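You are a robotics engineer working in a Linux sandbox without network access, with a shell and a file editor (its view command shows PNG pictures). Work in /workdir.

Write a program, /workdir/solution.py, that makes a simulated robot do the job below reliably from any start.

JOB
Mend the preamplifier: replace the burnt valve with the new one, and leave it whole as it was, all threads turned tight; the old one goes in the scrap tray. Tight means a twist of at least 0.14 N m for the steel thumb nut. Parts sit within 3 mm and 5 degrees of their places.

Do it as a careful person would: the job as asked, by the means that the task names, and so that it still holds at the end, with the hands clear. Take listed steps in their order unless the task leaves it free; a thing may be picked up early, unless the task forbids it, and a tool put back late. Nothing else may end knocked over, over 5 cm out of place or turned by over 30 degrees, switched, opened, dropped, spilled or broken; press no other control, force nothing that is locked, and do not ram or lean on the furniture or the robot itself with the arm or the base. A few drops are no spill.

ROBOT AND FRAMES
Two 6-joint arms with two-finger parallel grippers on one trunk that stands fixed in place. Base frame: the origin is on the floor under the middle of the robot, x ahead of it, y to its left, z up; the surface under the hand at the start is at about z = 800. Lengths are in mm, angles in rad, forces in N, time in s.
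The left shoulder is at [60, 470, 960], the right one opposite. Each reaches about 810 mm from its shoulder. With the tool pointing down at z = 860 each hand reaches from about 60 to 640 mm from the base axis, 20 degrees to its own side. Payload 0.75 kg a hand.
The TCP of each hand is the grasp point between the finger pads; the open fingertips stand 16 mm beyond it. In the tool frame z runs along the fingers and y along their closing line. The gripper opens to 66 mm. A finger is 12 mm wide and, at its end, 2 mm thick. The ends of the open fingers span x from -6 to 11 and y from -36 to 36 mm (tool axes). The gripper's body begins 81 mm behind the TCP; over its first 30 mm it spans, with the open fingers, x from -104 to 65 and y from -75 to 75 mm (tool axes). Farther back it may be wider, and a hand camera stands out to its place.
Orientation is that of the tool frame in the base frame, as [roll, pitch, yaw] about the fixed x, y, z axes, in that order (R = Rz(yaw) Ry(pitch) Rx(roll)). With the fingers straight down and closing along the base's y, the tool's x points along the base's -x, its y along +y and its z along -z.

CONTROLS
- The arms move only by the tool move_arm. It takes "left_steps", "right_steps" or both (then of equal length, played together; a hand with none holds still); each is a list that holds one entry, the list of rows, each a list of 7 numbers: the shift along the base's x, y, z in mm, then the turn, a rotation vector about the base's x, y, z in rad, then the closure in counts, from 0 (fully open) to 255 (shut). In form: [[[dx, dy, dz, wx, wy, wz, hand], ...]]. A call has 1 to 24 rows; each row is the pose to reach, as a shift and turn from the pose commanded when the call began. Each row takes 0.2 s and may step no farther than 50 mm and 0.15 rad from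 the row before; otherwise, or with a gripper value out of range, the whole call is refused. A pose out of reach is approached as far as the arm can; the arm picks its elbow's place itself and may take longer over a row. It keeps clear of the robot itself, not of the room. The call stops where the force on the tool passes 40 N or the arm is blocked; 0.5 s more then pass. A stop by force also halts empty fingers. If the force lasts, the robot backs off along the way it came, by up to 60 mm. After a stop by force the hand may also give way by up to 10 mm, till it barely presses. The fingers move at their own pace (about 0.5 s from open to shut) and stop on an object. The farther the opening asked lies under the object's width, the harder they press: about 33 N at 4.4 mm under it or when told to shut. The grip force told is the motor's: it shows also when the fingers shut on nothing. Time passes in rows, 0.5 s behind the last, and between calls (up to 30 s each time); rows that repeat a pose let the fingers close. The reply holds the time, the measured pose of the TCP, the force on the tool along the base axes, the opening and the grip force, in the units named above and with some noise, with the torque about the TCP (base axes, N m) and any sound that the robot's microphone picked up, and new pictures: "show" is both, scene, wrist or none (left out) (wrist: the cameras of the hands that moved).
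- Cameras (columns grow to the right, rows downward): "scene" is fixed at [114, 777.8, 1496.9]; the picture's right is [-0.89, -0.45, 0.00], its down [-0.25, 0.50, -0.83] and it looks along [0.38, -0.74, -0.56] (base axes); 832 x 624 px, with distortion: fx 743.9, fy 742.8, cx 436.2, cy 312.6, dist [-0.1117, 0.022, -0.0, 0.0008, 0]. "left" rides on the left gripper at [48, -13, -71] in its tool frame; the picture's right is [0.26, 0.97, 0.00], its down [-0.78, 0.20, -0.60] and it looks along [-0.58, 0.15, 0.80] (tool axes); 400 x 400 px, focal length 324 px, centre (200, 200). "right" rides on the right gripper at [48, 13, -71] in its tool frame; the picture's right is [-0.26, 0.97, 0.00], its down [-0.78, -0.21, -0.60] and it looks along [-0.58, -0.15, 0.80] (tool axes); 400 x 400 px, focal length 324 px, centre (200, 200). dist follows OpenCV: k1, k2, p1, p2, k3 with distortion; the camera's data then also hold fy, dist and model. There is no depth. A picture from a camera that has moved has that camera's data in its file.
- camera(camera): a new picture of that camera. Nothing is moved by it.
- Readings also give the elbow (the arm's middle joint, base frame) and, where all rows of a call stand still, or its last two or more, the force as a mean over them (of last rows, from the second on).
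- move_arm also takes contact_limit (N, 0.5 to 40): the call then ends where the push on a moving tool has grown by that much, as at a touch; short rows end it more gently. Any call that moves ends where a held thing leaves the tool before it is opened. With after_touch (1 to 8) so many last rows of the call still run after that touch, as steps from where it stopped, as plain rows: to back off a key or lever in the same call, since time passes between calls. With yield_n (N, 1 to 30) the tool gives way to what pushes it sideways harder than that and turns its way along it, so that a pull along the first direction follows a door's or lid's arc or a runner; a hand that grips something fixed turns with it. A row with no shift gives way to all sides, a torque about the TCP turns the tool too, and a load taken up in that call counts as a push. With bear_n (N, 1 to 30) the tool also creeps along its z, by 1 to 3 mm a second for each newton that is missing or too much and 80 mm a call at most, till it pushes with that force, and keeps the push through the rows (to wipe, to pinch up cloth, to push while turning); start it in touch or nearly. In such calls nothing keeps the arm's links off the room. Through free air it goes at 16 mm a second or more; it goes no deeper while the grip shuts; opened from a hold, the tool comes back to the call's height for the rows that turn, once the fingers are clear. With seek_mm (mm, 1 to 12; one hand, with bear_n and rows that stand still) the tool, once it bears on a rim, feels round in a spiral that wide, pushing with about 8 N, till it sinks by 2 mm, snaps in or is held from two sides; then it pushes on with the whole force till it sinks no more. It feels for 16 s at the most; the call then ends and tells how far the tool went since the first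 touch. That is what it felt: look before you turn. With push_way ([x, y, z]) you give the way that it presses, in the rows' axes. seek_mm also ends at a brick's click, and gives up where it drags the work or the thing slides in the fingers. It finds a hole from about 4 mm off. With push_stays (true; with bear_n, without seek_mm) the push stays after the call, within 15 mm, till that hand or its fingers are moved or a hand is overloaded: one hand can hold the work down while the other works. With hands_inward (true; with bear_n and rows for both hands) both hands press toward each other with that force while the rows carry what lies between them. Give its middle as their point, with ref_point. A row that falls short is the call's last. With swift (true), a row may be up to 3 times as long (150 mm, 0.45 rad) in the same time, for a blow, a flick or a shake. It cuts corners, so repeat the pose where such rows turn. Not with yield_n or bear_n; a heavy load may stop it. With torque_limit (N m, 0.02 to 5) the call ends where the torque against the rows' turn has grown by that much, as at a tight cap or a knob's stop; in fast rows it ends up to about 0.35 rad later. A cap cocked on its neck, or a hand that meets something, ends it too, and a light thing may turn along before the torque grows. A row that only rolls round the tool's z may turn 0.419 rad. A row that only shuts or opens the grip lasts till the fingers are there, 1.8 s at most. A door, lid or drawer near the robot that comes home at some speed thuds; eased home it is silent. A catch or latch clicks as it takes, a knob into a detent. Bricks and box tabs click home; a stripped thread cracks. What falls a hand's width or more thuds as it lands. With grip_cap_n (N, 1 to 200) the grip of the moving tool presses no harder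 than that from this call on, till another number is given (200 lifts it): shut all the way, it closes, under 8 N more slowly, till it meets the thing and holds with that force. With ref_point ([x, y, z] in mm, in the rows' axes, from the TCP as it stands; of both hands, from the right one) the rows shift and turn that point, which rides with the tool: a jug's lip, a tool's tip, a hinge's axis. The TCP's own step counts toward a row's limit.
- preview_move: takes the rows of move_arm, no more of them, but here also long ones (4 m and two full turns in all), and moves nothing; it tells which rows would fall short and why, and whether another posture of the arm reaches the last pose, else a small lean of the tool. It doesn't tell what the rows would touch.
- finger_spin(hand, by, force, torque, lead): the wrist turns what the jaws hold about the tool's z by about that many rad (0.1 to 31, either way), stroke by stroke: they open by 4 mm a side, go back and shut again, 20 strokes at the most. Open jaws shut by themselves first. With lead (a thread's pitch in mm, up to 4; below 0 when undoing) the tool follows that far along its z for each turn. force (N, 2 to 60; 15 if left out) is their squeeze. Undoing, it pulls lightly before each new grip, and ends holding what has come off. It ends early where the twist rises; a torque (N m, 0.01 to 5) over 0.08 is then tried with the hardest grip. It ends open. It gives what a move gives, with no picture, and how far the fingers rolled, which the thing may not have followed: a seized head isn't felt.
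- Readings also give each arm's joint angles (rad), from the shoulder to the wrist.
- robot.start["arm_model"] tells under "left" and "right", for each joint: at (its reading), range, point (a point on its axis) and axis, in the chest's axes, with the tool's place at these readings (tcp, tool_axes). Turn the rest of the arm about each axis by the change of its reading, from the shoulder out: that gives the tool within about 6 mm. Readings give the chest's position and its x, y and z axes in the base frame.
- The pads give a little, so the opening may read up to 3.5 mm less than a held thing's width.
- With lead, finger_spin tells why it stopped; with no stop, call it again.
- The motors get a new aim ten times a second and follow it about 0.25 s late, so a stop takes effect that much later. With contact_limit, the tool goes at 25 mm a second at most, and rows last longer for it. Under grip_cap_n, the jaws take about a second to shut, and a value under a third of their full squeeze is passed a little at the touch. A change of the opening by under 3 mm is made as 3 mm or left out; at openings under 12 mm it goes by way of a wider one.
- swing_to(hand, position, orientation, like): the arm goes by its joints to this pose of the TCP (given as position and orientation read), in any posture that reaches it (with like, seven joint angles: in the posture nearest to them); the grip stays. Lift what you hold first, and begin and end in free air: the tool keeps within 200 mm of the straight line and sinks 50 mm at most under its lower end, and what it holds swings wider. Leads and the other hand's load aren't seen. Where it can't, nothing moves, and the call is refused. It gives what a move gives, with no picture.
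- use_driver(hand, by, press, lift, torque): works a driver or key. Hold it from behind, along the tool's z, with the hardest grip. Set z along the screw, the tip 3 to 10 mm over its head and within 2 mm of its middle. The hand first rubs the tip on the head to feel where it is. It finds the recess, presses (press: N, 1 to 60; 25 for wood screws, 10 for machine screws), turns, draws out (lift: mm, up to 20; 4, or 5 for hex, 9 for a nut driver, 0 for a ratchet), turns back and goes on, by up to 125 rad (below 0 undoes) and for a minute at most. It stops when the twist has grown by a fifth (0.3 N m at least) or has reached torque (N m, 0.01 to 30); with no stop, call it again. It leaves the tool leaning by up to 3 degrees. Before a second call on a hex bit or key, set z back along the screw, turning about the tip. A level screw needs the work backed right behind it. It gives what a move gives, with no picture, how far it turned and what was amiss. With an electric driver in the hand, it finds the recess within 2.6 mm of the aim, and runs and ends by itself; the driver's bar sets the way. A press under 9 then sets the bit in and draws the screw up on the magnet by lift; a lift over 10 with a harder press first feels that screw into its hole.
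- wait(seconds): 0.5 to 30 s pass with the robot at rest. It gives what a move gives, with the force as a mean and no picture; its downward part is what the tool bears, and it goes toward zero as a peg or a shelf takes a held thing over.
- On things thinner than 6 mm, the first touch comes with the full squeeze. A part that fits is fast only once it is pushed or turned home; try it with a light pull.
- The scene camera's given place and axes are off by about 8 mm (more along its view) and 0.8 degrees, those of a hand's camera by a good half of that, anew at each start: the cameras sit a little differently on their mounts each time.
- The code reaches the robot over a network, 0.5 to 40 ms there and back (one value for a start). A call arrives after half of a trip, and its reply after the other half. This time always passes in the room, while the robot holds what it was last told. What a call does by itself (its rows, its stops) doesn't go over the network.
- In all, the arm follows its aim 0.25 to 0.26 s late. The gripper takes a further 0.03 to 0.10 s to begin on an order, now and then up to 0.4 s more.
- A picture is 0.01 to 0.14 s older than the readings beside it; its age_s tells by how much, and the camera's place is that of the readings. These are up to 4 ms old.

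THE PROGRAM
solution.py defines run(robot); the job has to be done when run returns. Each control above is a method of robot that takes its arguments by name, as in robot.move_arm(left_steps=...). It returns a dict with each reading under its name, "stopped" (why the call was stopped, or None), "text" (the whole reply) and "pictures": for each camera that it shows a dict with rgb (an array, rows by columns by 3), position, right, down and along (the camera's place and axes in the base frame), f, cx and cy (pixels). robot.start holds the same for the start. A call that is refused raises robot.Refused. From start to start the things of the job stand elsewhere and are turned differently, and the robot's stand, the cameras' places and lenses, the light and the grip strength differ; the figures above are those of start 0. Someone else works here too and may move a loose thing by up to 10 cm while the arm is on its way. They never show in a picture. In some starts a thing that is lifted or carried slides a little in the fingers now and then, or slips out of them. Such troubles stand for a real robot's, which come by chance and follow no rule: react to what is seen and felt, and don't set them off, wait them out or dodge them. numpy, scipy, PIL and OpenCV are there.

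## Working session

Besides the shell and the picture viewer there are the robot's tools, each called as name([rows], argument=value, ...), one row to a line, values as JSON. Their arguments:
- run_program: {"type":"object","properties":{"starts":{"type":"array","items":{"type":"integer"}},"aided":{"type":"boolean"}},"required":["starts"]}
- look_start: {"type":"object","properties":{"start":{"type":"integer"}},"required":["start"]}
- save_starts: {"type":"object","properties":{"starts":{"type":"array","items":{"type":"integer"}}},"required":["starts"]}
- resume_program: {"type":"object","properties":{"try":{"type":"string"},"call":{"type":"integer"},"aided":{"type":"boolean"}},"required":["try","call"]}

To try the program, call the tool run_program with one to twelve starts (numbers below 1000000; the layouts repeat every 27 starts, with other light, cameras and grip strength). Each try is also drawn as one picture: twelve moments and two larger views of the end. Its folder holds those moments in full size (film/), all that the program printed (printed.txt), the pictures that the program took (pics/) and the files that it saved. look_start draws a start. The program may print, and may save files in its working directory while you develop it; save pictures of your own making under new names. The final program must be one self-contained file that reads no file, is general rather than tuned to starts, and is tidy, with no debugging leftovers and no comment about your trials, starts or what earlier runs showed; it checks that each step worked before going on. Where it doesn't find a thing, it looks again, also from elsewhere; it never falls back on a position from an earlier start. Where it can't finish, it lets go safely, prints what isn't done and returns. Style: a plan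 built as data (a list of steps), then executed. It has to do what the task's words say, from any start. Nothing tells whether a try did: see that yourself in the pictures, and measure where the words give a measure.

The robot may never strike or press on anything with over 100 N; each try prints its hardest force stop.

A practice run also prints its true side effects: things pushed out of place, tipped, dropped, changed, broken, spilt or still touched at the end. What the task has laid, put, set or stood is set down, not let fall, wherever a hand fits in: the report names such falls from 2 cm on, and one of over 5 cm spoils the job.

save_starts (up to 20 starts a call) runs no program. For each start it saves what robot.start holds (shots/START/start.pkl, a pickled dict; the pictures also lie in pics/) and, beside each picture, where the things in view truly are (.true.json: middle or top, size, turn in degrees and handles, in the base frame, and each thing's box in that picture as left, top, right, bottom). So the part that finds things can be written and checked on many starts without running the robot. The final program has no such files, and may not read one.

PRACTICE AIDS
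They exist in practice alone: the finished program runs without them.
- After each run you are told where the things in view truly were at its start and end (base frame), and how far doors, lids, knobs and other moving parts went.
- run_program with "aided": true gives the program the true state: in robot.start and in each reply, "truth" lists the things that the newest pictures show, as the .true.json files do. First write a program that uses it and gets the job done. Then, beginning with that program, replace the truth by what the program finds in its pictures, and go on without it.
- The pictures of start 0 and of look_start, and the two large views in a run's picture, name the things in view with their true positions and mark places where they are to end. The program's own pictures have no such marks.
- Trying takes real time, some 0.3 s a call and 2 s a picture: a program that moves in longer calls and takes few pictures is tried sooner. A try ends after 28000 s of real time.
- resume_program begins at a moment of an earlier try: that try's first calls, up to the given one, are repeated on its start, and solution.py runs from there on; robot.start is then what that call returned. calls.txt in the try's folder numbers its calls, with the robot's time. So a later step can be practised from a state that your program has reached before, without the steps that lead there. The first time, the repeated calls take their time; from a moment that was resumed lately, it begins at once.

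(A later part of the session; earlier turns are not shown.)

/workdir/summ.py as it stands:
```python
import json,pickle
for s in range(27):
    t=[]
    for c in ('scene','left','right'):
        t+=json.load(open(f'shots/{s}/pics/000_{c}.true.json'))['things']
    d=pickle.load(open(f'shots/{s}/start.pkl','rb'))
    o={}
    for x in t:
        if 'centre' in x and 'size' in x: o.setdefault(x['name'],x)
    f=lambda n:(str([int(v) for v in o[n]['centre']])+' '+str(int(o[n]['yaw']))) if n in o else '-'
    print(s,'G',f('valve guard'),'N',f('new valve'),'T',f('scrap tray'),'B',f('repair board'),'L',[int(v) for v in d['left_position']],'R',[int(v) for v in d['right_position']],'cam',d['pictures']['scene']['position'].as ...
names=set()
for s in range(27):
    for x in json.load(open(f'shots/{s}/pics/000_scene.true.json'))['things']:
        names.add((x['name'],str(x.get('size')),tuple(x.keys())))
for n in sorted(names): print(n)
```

View /workdir/v/a.png

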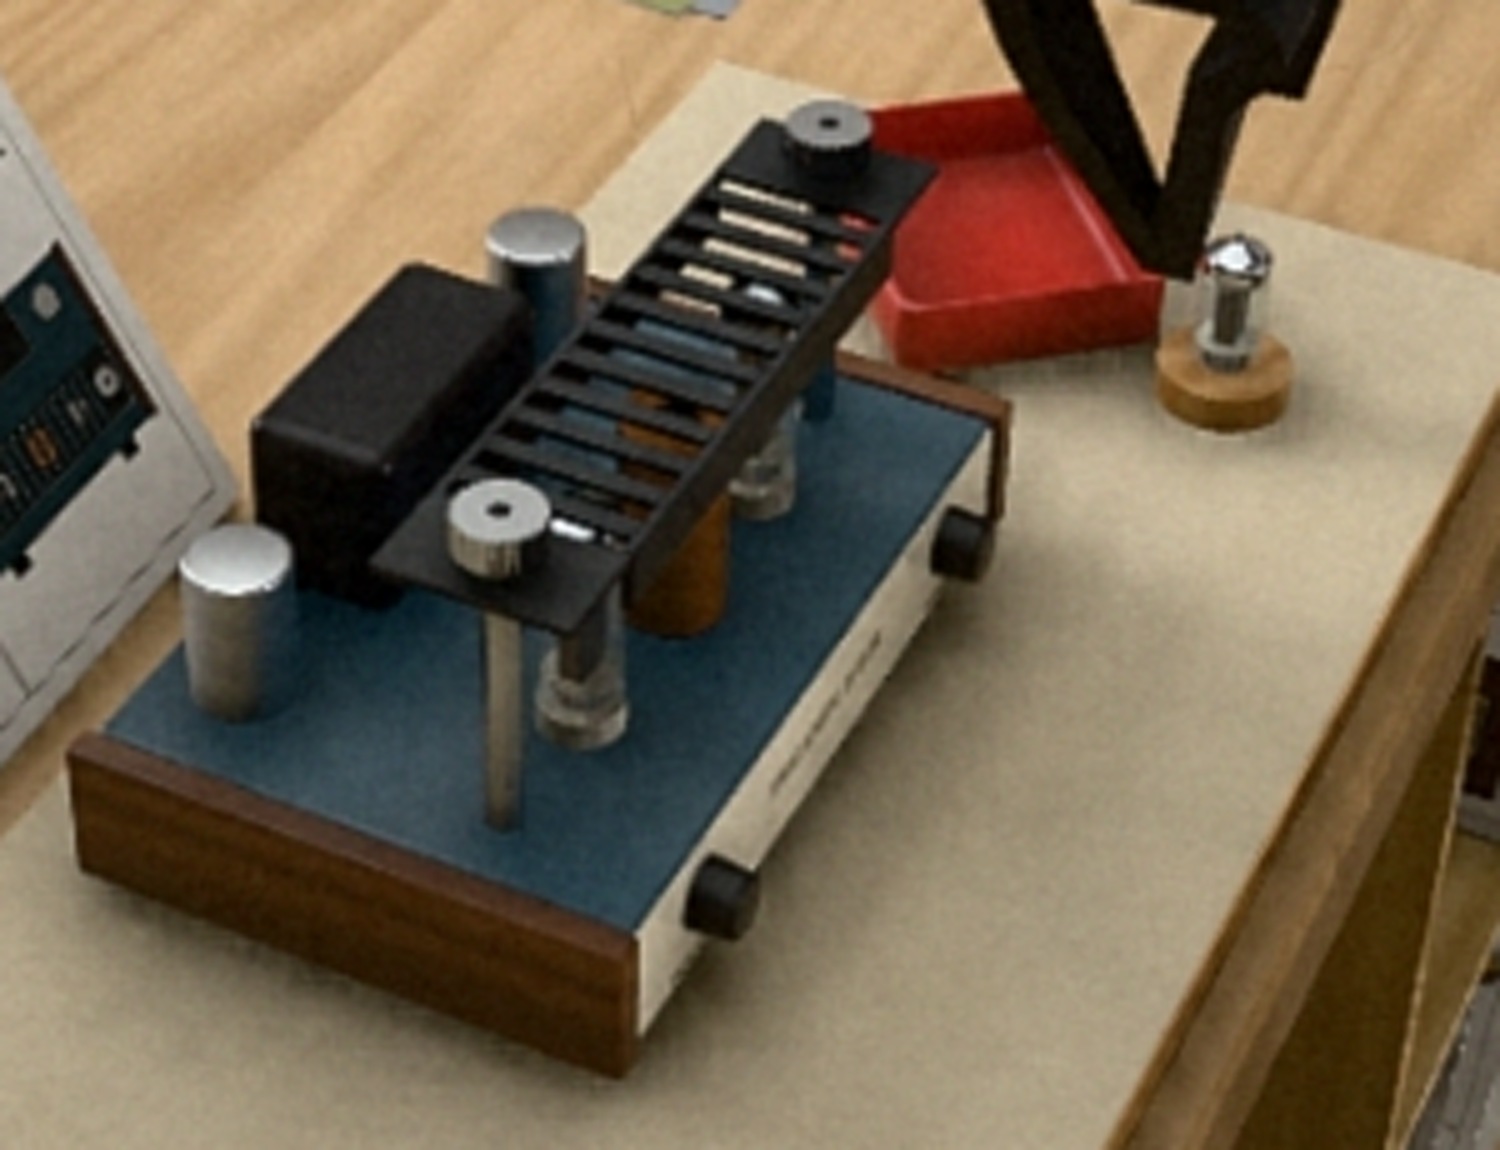

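View /workdir/v/b.png

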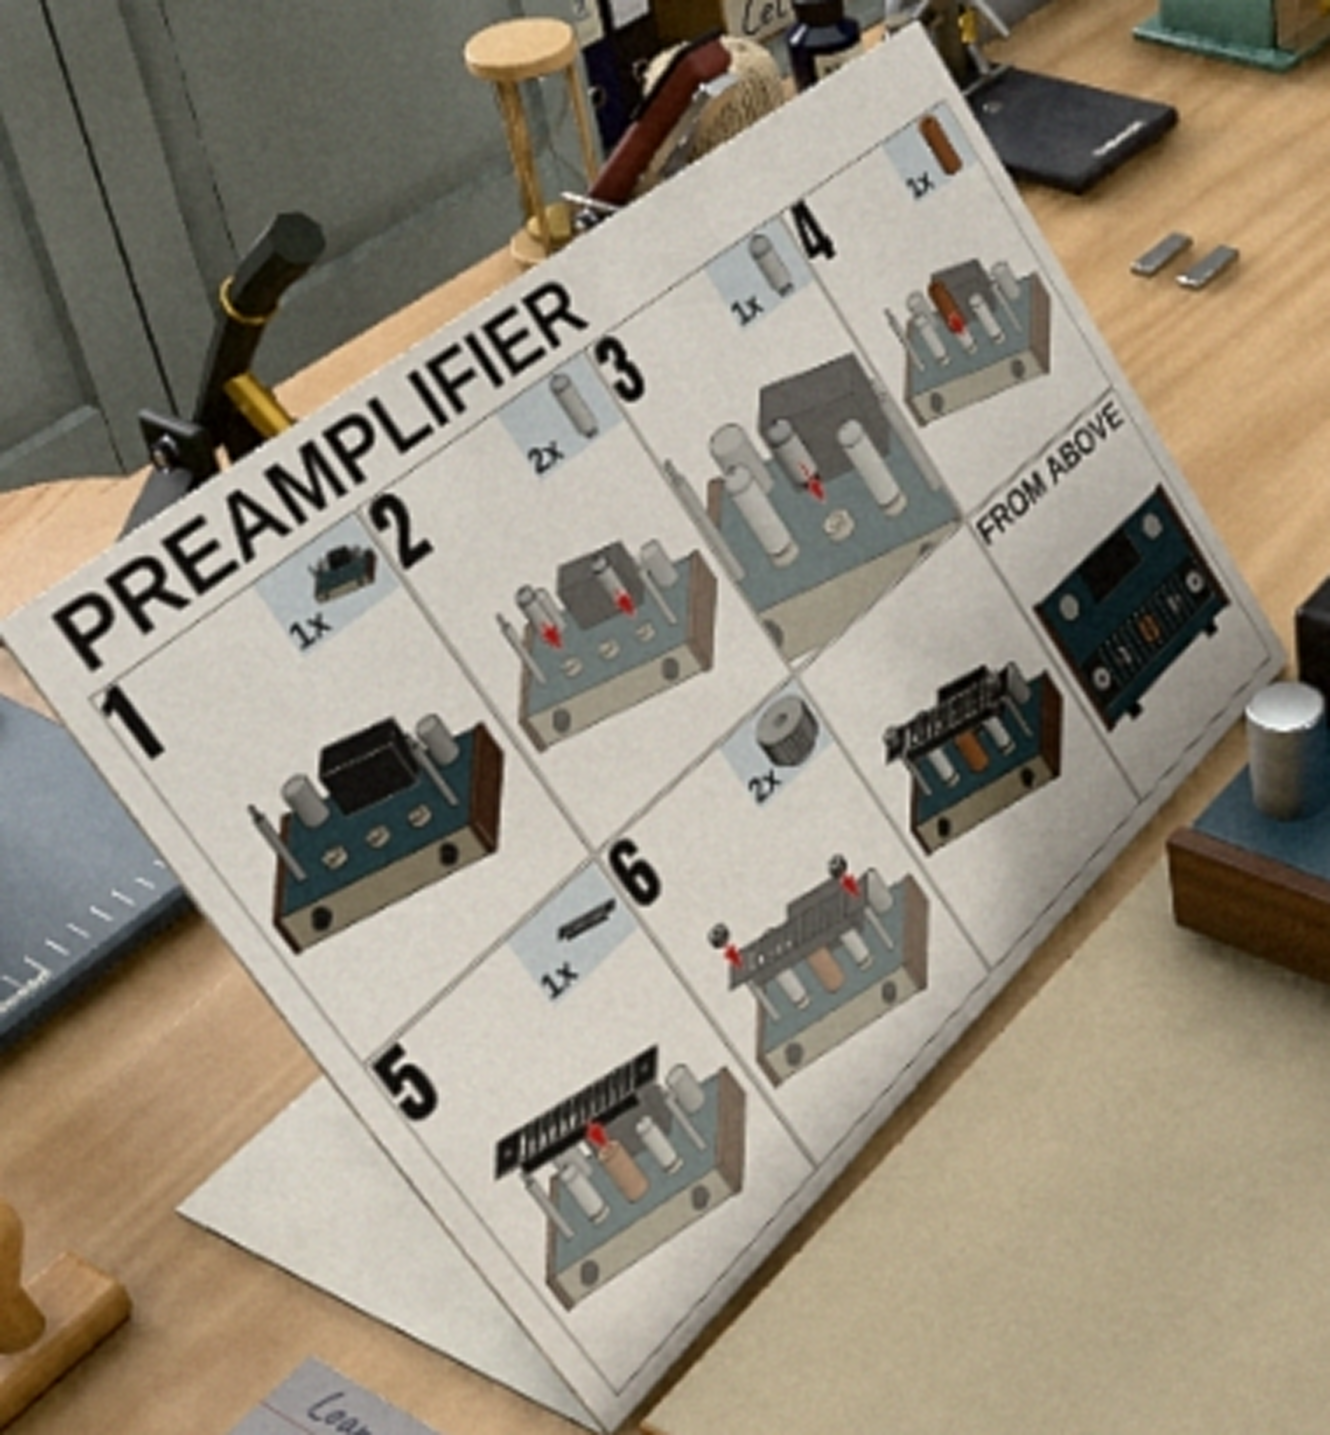

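```bash
cd /workdir; cat > solution.py <<'E'
import numpy as np, pickle, os, sys
from scipy.spatial.transform import Rotation as Rot

def rpy(o): return Rot.from_euler('xyz', o).as_matrix()
DOWN = np.array([[-1.,0,0],[0,1,0],[0,0,-1]])

def run(robot):
    print(os.getcwd(), os.listdir('.'), os.path.exists('/workdir/summ.py'), dir(robot))
    s = robot.start
    log=[]
    cmd = {h:[np.array(s[h+'_position']), rpy(s[h+'_orientation'])] for h in ('left','right')}
    def go(h,p,R,grip=0,show='wrist'):
        p0,R0=cmd[h]
        d=np.array(p)-p0; w=Rot.from_matrix(R@R0.T).as_rotvec()
        n=int(max(1,np.ceil(np.linalg.norm(d)/30),np.ceil(np.linalg.norm(w)/0.13)))
        rows=[[*(d*k/n),*(w*k/n),grip] for k in range(1,n+1)]
        rows+= [rows[-1]]*2
        rows=[[float(v) for v in r] for r in rows]
        r=robot.move_arm(**{h+'_steps':[rows[:24]]},show=show)
        cmd[h]=[np.array(p,float),R]
        print(h,np.round(p,1),'->',r[h+'_position'],np.round(np.degrees(Rot.from_matrix(rpy(r[h+'_orientation'])@R.T).as_rotvec()),2),r[h+'_contact_force'],r['stopped'],r[h+'_grip_width'])
        log.append(r)
        return r
    r=go('left',[340,115,1080],DOWN)
    print(r['text']); print(r.keys())
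    go('left',[400,115,1040],DOWN)
    go('left',[440,115,1000],DOWN)
    go('left',[440,205,1000],DOWN)
    go('left',[440,205,980],DOWN)
    go('left',[440,205,980],DOWN,grip=128)
    go('left',[440,205,980],DOWN,grip=170)
    go('left',[440,205,980],DOWN,grip=255)
    go('left',[440,205,1000],DOWN,grip=0)
    Rz=lambda a: Rot.from_euler('z',a,degrees=True).as_matrix()
    go('left',[440,115,1000],Rz(-45)@DOWN)
    go('left',[440,115,1000],Rz(-90)@DOWN)
    go('left',[440,115,1000],Rz(0)@DOWN)
    go('left',[440,115,1000],Rz(45)@DOWN)
    go('left',[440,115,1000],Rz(90)@DOWN)
    go('left',[340,215,1100],Rz(0)@DOWN)
    go('right',[360,-95,1000],DOWN)
    go('right',[360,-95,920],DOWN)
    r=go('right',[360,-95,900],DOWN,show='both')
    print(r['text'])
    pickle.dump(log,open('log.pkl','wb'))
E
```

```text
(no output)
```

run_program(starts=[0], aided=true)

```text
start 0: the program ran to its end; ended at 33 s after 18 calls; force stops 0; side effects: none; picture: runs/003_start0/film.png
truly, at the start (base frame, mm): valve guard middle [440.0, 115.0, 933.0], turned -90.0 degrees; tall valve middle [440.0, 165.0, 898.0], turned -90.0 degrees; tall valve middle [440.0, 65.0, 898.0], turned -90.0 degrees; new valve middle [360.0, -95.0, 846.0], turned 90.0 degrees; screening can middle [440.0, 115.0, 891.0], turned -90.0 degrees; steel thumb nut middle [440.0, 205.0, 949.0], turned -90.0 degrees; steel thumb nut middle [440.0, 25.0, 949.0], turned -90.0 degrees; burnt valve middle [440.0, 115.0, 889.0], turned -90.0 degrees; scrap tray top [450.0, -124.0, 819.0], turned 130.0 degrees; preamplifier chassis middle [464.0, 115.0, 884.0], turned -90.0 degrees; scrap tray middle [450.0, -124.0, 828.0], turned 130.0 degrees; repair board middle [430.0,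 145.0, 813.0], turned -90.0 degrees
truly, at the end (base frame, mm): valve guard middle [440.0, 115.0, 933.0], turned -90.0 degrees; tall valve middle [440.0, 165.0, 898.0], turned -90.0 degrees; tall valve middle [440.0, 65.0, 898.0], turned -90.0 degrees; new valve middle [360.0, -95.0, 846.0], turned 90.0 degrees; screening can middle [440.0, 115.0, 891.0], turned -90.0 degrees; steel thumb nut middle [440.0, 205.0, 949.0], turned -90.0 degrees; steel thumb nut middle [440.0, 25.0, 949.0], turned -90.0 degrees; scrap tray top [450.0, -124.0, 819.0], turned 130.0 degrees; scrap tray middle [450.0, -124.0, 828.0], turned 130.0 degrees; preamplifier chassis middle [464.0, 115.0, 884.0], turned -90.0 degrees; repair board middle [430.0, 145.0, 813.0], turned -90.0 degrees; booklet middle [650.0, -310.0, 803.0], turned -97.0 degrees; booklet middle [650.0, -310.0, 801.0], turned -86.0 degrees; preamplifier leaflet middle [690.0, 281.0, 933.0], turned -88.0 degrees
out the tool's z of", 'chest position', 'chest axes', 'truth', 'pictures'])
left [ 400  115 1040] -> [397.4, 117.6, 1038.0] [0.32 0.29 0.09] [-11.2, 10.4, -4.3] None 66.0
left [ 440  115 1000] -> [435.0, 117.5, 997.3] [ 0.21  0.23 -0.02] [-10.4, 9.7, -3.3] None 66.0
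left [ 440  205 1000] -> [438.4, 206.4, 988.4] [0.72 0.97 0.09] [14.2, -9.8, 2.6] None 66.0
left [440 205 980] -> [438.1, 206.2, 973.0] [0.32 0.52 0.09] [9.5, -6.6, 2.6] None 66.0
left [440 205 980] -> [437.7, 205.9, 973.0] [0.21 0.57 0.09] [8.9, -5.7, 2.4] None 33.0
left [440 205 980] -> [437.6, 205.7, 973.3] [ 0.09  0.69 -0.03] [6.2, -4.2, 1.3] None 22.0
left [440 205 980] -> [437.8, 205.7, 972.7] [ 0.09  0.63 -0.03] [10.2, -6.5, 1.0] None 0.0
left [ 440  205 1000] -> [438.0, 205.8, 990.4] [ 0.38  1.03 -0.04] [-2.6, 2.6, -5.4] None 66.0
left [ 440  115 1000] -> [438.8, 116.5, 998.2] [-0.31  0.55  0.22] [-7.5, 7.2, -2.6] None 66.0
left [ 440  115 1000] -> [437.8, 116.2, 998.9] [-0.11  1.29 -0.1 ] [-9.3, 9.3, -3.1] None 66.0
left [ 440  115 1000] -> [440.6, 116.5, 991.8] [0.21 0.57 0.03] [1.3, -1.3, -2.0] None 66.0
left [ 440  115 1000] -> [439.7, 116.8, 993.3] [ 0.83  0.27 -0.27] [1.1, -1.3, -0.2] None 66.0
left [ 440  115 1000] -> [439.7, 117.2, 997.6] [ 1.2   0.09 -0.18] [1.0, 0.0, 2.2] None 66.0
left [ 340  215 1100] -> [341.9, 211.6, 1095.4] [0.32 0.52 0.02] [8.8, -9.9, 3.3] None 66.0
right [ 360  -95 1000] -> [359.1, -97.3, 1004.4] [ 0.38 -0.23  0.09] [2.1, 1.6, 4.5] None 66.0
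right [360 -95 920] -> [359.6, -97.4, 923.5] [ 0.49 -0.23  0.21] [1.7, 2.1, 3.6] None 66.0
right [360 -95 900] -> [360.0, -96.9, 903.1] [ 0.49 -0.23  0.21] [1.3, 2.4, 4.7] None 66.0
time_s: 33.0
left_position: [341.4, 212.1, 1095.6]
left_orientation: [3.136, -0.009, 3.142]
left_contact_force: [8.7, -8.2, 2.2]
left_mean force: [7.99, -7.91, 2.79]
left_ft_torque: [-0.08, -0.21, 0.06]
left_grip_width: 66.0
left_grip_force: 0.1
left_joint angles: [0.74, 0.093, 0.0, 1.339, 0.003, 1.721, 0.74]
left_elbow: [124.1, 410.9, 1252.9]
right_position: [360.0, -96.9, 903.1]
right_orientation: [3.133, 0.004, -3.138]
right_contact_force: [1.3, 2.4, 4.7]
right_mean force: [1.11, 1.31, 4.1]
right_ft_torque: [-0.31, 0.09, 0.01]
right_grip_width: 66.0
right_grip_force: 0.1
right_joint angles: [0.892, 0.485, 0.0, 1.408, 0.003, 1.241, 0.888]
right_elbow: [181.1, -320.1, 1197.9]
right joints allow a turn about the tool's z of: [2.094, -3.84]
chest position: [0.1, -0.0, 959.9]
chest axes: [[1.0, 0.0, 0.0], [0.0, 1.0, 0.0], [0.0, 0.0, 1.0]]
```

```bash
cd /workdir; ls runs/003_start0 runs/003_start0/pics | head -70; head -c 1800 runs/003_start0/printed.txt; cat runs/003_start0/calls.txt | cut -c1-200 | head -5; python3 -c "
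import cv2,numpy as np,glob
fs=sorted(glob.glob('runs/003_start0/pics/*left.png')+glob.glob('runs/003_start0/pics/*right.png'))
print(fs)
ims=[cv2.imread(f) for f in fs]
for f,im in zip(fs,ims): cv2.putText(im,f.split('/')[-1],(5,20),0,.6,(0,255,255),1)
while len(ims)%5: ims.append(ims[0]*0)
cv2.imwrite('v/a.png',np.vstack([np.hstack(ims[5*r:5*r+5]) for r in range(len(ims)//5)]))
"
```

```text
runs/003_start0:
calls.txt
film
film.png
log.pkl
pics
printed.txt
solution.py

runs/003_start0/pics:
000_left.json
000_left.png
000_right.json
000_right.png
000_scene.json
000_scene.png
001_left.json
001_left.png
002_left.json
002_left.png
003_left.json
003_left.png
004_left.json
004_left.png
006_left.json
006_left.png
007_left.json
007_left.png
008_left.json
008_left.png
009_left.json
009_left.png
011_left.json
011_left.png
012_left.json
012_left.png
013_left.json
013_left.png
015_left.json
015_left.png
016_left.json
016_left.png
018_left.json
018_left.png
019_left.json
019_left.png
021_right.json
021_right.png
022_right.json
022_right.png
023_right.json
023_right.png
023_scene.json
023_scene.png
/workdir/runs/003_start0 ['.link', 'solution.py', 'printed.txt', 'pics'] True ['Refused', '__class__', '__delattr__', '__dict__', '__dir__', '__doc__', '__eq__', '__firstlineno__', '__format__', '__ge__', '__getattr__', '__getattribute__', '__getstate__', '__gt__', '__hash__', '__init__', '__init_subclass__', '__le__', '__lt__', '__module__', '__ne__', '__new__', '__reduce__', '__reduce_ex__', '__repr__', '__setattr__', '__sizeof__', '__static_attributes__', '__str__', '__subclasshook__', '__weakref__', '_answer', '_n', 'start']
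left [ 340  115 1080] -> [338.2, 118.4, 1077.5] [0.09 0.23 0.09] [-8.3, 11.8, -6.7] None 66.0
time_s: 1.7
left_position: [338.2, 118.4, 1077.5]
left_orientation: [3.14, -0.004, -3.14]
left_contact_force: [-8.3, 11.8, -6.7]
left_mean force: [-7.46, 10.15, -6.49]
left_ft_torque: [-0.23, -0.03, -0.03]
left_grip_width: 66.0
left_grip_force: 0.0
left_joint angles: [0.901, 0.332, 0.0, 1.061, 0.002, 1.752, 0.902]
left_elbow: [155.8, 348.8, 1224.1]
right_position: [270.4, -101.1, 1108.4]
right_orientation: [-3.13, -0.007, -3.136]
right_contact_force: [2.0, 0.6, 2.9]
right_mean force: [1.99, 2.34, 2.23]
right_ft_torque: [-0.05, 0.16, 0.07]
right_grip_width: 66.0
right_grip_force: 0.0
right_joint angles: [1.052, 0.267, 0.0, 1.052, 0.002, 1.836, 1.045]
right_elbow: [128.0, -350.9, 1234.2]
left joints allow a turn about the tool's z of: [3.84, -2.094]
chest position: [0.1, -0.0, 959.9]
chest axes: [[1.0, 0.0, 0.0], [0.0, 1.0, 0.0], [0.0, 0.0, 1.0]]
dict_keys(['stopped', 'text', 'time_s', 'left_position', 'left_orientation', 'left_contact_force', 'left_mean force', 'left_ft_torque', 'left_grip_width', 'left_grip_force', 'left_joint angles', 'left_elbow', 'right_position', 'right_orientation', 'right_contact_force', 'right_mean force', 'right_ft_torque', 'rig1 1.7 s move_arm
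2 3.2 s move_arm
3 4.6 s move_arm
4 6.1 s move_arm
5 7.2 s move_arm
['runs/003_start0/pics/000_left.png', 'runs/003_start0/pics/000_right.png', 'runs/003_start0/pics/001_left.png', 'runs/003_start0/pics/002_left.png', 'runs/003_start0/pics/003_left.png', 'runs/003_start0/pics/004_left.png', 'runs/003_start0/pics/006_left.png', 'runs/003_start0/pics/007_left.png', 'runs/003_start0/pics/008_left.png', 'runs/003_start0/pics/009_left.png', 'runs/003_start0/pics/011_left.png', 'runs/003_start0/pics/012_left.png', 'runs/003_start0/pics/013_left.png', 'runs/003_start0/pics/015_left.png', 'runs/003_start0/pics/016_left.png', 'runs/003_start0/pics/018_left.png', 'runs/003_start0/pics/019_left.png', 'runs/003_start0/pics/021_right.png', 'runs/003_start0/pics/022_right.png', 'runs/003_start0/pics/023_right.png']
```

View /workdir/v/a.png

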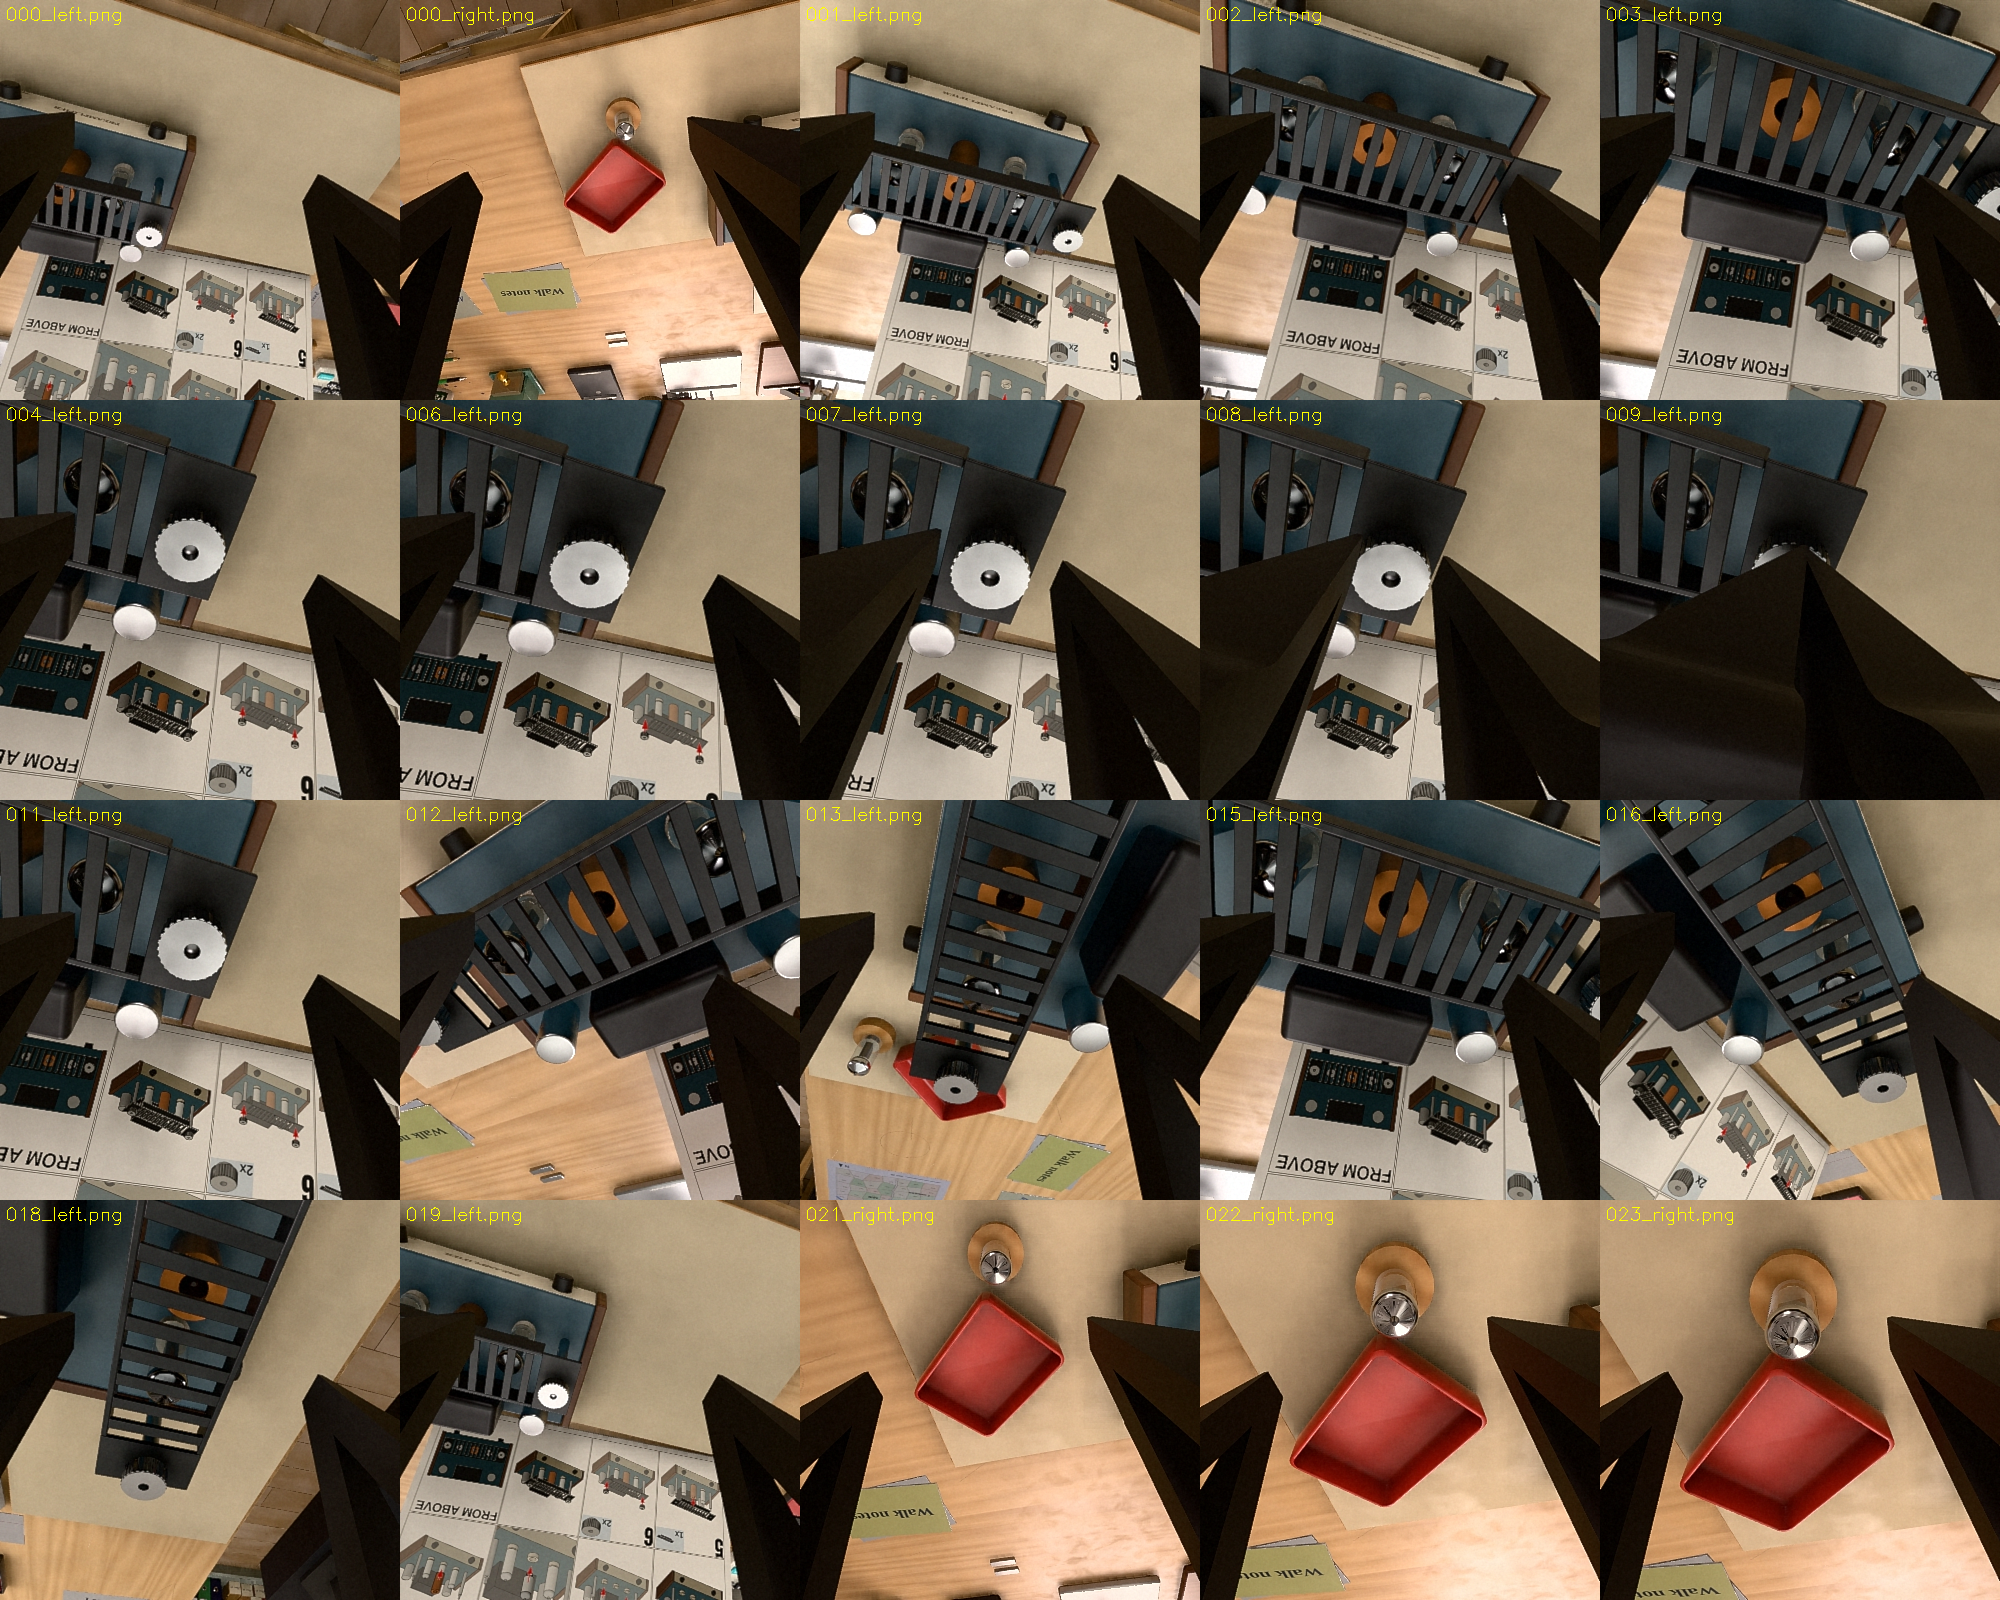

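```bash
cd /workdir; cat > zoom.py <<'E'
import cv2,numpy as np,sys
def load(f,g=0.6):
    im=cv2.imread(f); return (255*(im/255.)**g).astype(np.uint8)
if __name__=='__main__':
    out=sys.argv[1]; k=float(sys.argv[2]); cols=int(sys.argv[3]); ims=[]
    for a in sys.argv[4:]:
        f,*r=a.split(':'); im=load(f)
        if r:
            x0,y0,x1,y1=map(int,r[0].split(',')); im=im[y0:y1,x0:x1]
        im=cv2.resize(im,None,fx=k,fy=k,interpolation=cv2.INTER_CUBIC)
        cv2.putText(im,f.split('/')[-1],(5,15),0,.5,(0,255,255),1); ims.append(im)
    H=max(i.shape[0] for i in ims); W=max(i.shape[1] for i in ims)
    ims=[cv2.copyMakeBorder(i,0,H-i.shape[0],0,W-i.shape[1],0) for i in ims]
    while len(ims)%cols: ims.append(ims[0]*0)
    cv2.imwrite(out,np.vstack([np.hstack(ims[i:i+cols]) for i in range(0,len(ims),cols)]))
E
P=runs/003_start0/pics; python3 zoom.py v/a.png 2.4 2 $P/001_left.png $P/006_left.png $P/008_left.png $P/023_right.png
```

```text
(no output)
```

View /workdir/v/a.png

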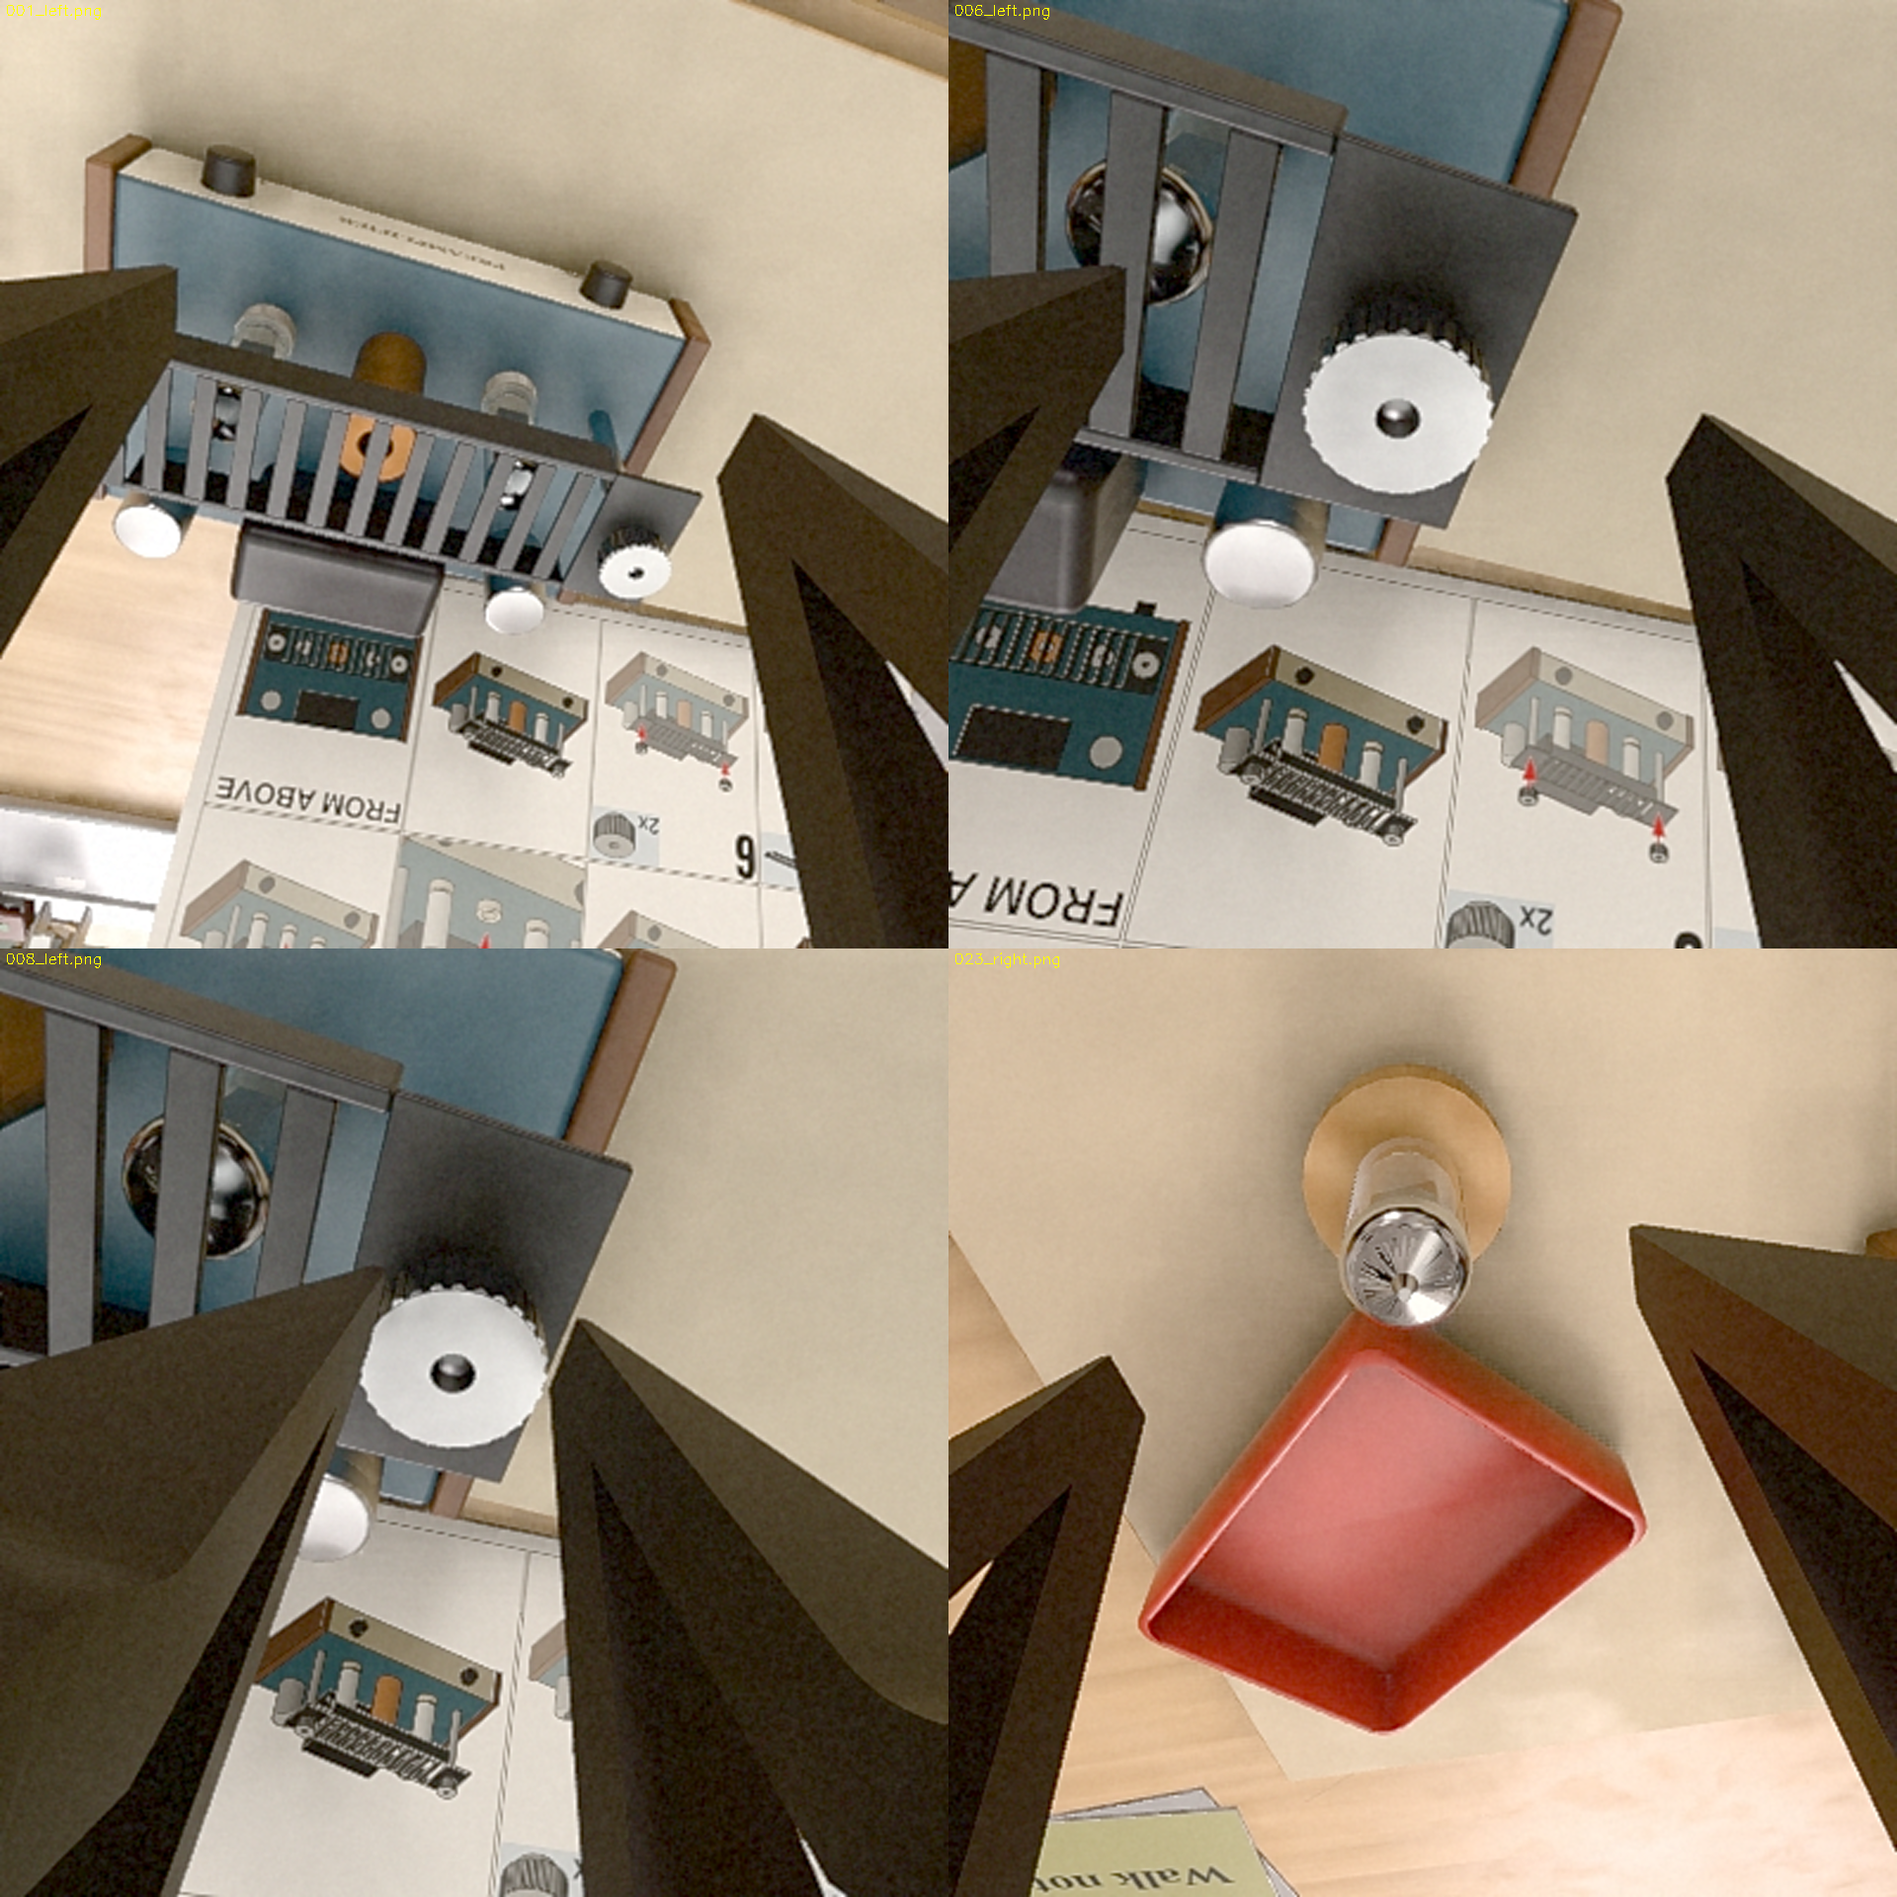

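```bash
cd /workdir; python3 -c "
import pickle,numpy as np
from scipy.spatial.transform import Rotation as Rot
np.set_printoptions(precision=3,suppress=True,linewidth=200)
for s in range(0,27,2):
    d=pickle.load(open(f'shots/{s}/start.pkl','rb'))
    out=[]
    for h in ('left','right'):
        p=d['pictures'][h]; R=Rot.from_euler('xyz',d[h+'_orientation']).as_matrix()
        out+=[p['f'],p['cx'],p['cy'],p.get('dist'),p['rgb'].shape[0],np.round(R.T@(p['position']-d[h+'_position']),1),R.T@p['along']]
    print(s,*out,d['pictures']['scene']['f'],d['pictures']['scene']['rgb'].shape, d['left_grip_width'],d['arm_model']['left']['point'][1])
import cv2
ims=[cv2.resize(cv2.imread(f'shots/{s}/pics/000_left.png'),(220,220),interpolation=cv2.INTER_AREA) for s in range(27)]
cv2.imwrite('v/a.png',np.vstack([np.hstack(ims[7*r:7*r+7]+[ims[0]*0]*(r==3)) for r in range(4)]))
"
```

```text
0 323.5 200.0 200.0 None 400 [ 47.4 -14.1 -71.5] [-0.577  0.152  0.802] 323.5 200.0 200.0 None 400 [ 47.5  11.7 -70.9] [-0.577 -0.154  0.802] 743.9 (624, 832, 3) 66.0 [60.0, 470.0, 0.0]
2 323.5 200.0 200.0 None 400 [ 48.7 -11.4 -71.4] [-0.577  0.153  0.802] 323.5 200.0 200.0 None 400 [ 48.7  13.4 -71.1] [-0.576 -0.152  0.803] 789.1 (624, 832, 3) 66.0 [60.0, 470.0, 0.0]
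4 323.5 200.0 200.0 None 400 [ 47.6 -12.3 -71.4] [-0.578  0.152  0.802] 323.5 200.0 200.0 None 400 [ 47.3  13.5 -71.3] [-0.576 -0.155  0.802] 789.1 (624, 832, 3) 66.0 [60.0, 470.0, 0.0]
6 323.5 200.0 200.0 None 400 [ 48.5 -11.5 -71.4] [-0.576  0.153  0.803] 323.5 200.0 200.0 None 400 [ 48.6  13.7 -71. ] [-0.578 -0.153  0.802] 789.1 (624, 832, 3) 65.9 [60.0, 470.0, 0.0]
8 323.5 200.0 200.0 None 400 [ 48.3 -14.2 -71.8] [-0.577  0.152  0.803] 323.5 200.0 200.0 None 400 [ 48.2  11.2 -71.1] [-0.576 -0.153  0.803] 789.1 (624, 832, 3) 66.1 [60.0, 470.0, 0.0]
10 323.5 200.0 200.0 None 400 [ 47.1 -13.5 -71.6] [-0.578  0.152  0.801] 323.5 200.0 200.0 None 400 [ 47.3  11.8 -71.1] [-0.578 -0.152  0.802] 789.1 (624, 832, 3) 66.0 [60.0, 470.0, 0.0]
12 323.5 200.0 200.0 None 400 [ 47.5 -13.5 -71.3] [-0.575  0.152  0.804] 323.5 200.0 200.0 None 400 [ 47.7  11.6 -71.1] [-0.576 -0.151  0.803] 730.8 (624, 832, 3) 66.0 [60.0, 470.0, 0.0]
14 323.5 200.0 200.0 None 400 [ 48.1 -11.3 -71.3] [-0.577  0.153  0.802] 323.5 200.0 200.0 None 400 [ 47.9  14.1 -71.1] [-0.577 -0.153  0.803] 789.1 (624, 832, 3) 66.0 [60.0, 470.0, 0.0]
16 323.5 200.0 200.0 None 400 [ 49.2 -12.  -71.6] [-0.577  0.154  0.802] 323.5 200.0 200.0 None 400 [ 49.5  13.1 -71.3] [-0.577 -0.152  0.802] 738.7 (624, 832, 3) 66.0 [60.0, 470.0, 0.0]
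18 323.5 200.0 200.0 None 400 [ 48.6 -13.6 -71.6] [-0.576  0.153  0.803] 323.5 200.0 200.0 None 400 [ 49.1  11.7 -71.1] [-0.576 -0.152  0.803] 789.1 (624, 832, 3) 66.0 [60.0, 470.0, 0.0]
20 323.5 200.0 200.0 None 400 [ 47.2 -11.9 -71.7] [-0.577  0.152  0.803] 323.5 200.0 200.0 None 400 [ 47.1  13.3 -71.3] [-0.577 -0.152  0.802] 713.8 (624, 832, 3) 65.9 [60.0, 470.0, 0.0]
22 323.5 200.0 200.0 None 400 [ 46.9 -13.6 -71.4] [-0.578  0.154  0.801] 323.5 200.0 200.0 None 400 [ 46.6  12.  -71.4] [-0.578 -0.152  0.802] 754.7 (624, 832, 3) 66.0 [60.0, 470.0, 0.0]
24 323.5 200.0 200.0 None 400 [ 49.1 -13.  -71.3] [-0.576  0.154  0.803] 323.5 200.0 200.0 None 400 [ 49.1  12.4 -71.2] [-0.577 -0.153  0.803] 789.1 (624, 832, 3) 66.0 [60.0, 470.0, 0.0]
26 323.5 200.0 200.0 None 400 [ 48.4 -12.  -71.4] [-0.577  0.153  0.803] 323.5 200.0 200.0 None 400 [ 48.2  13.6 -71. ] [-0.578 -0.152  0.802] 733.7 (624, 832, 3) 65.9 [60.0, 470.0, 0.0]
```

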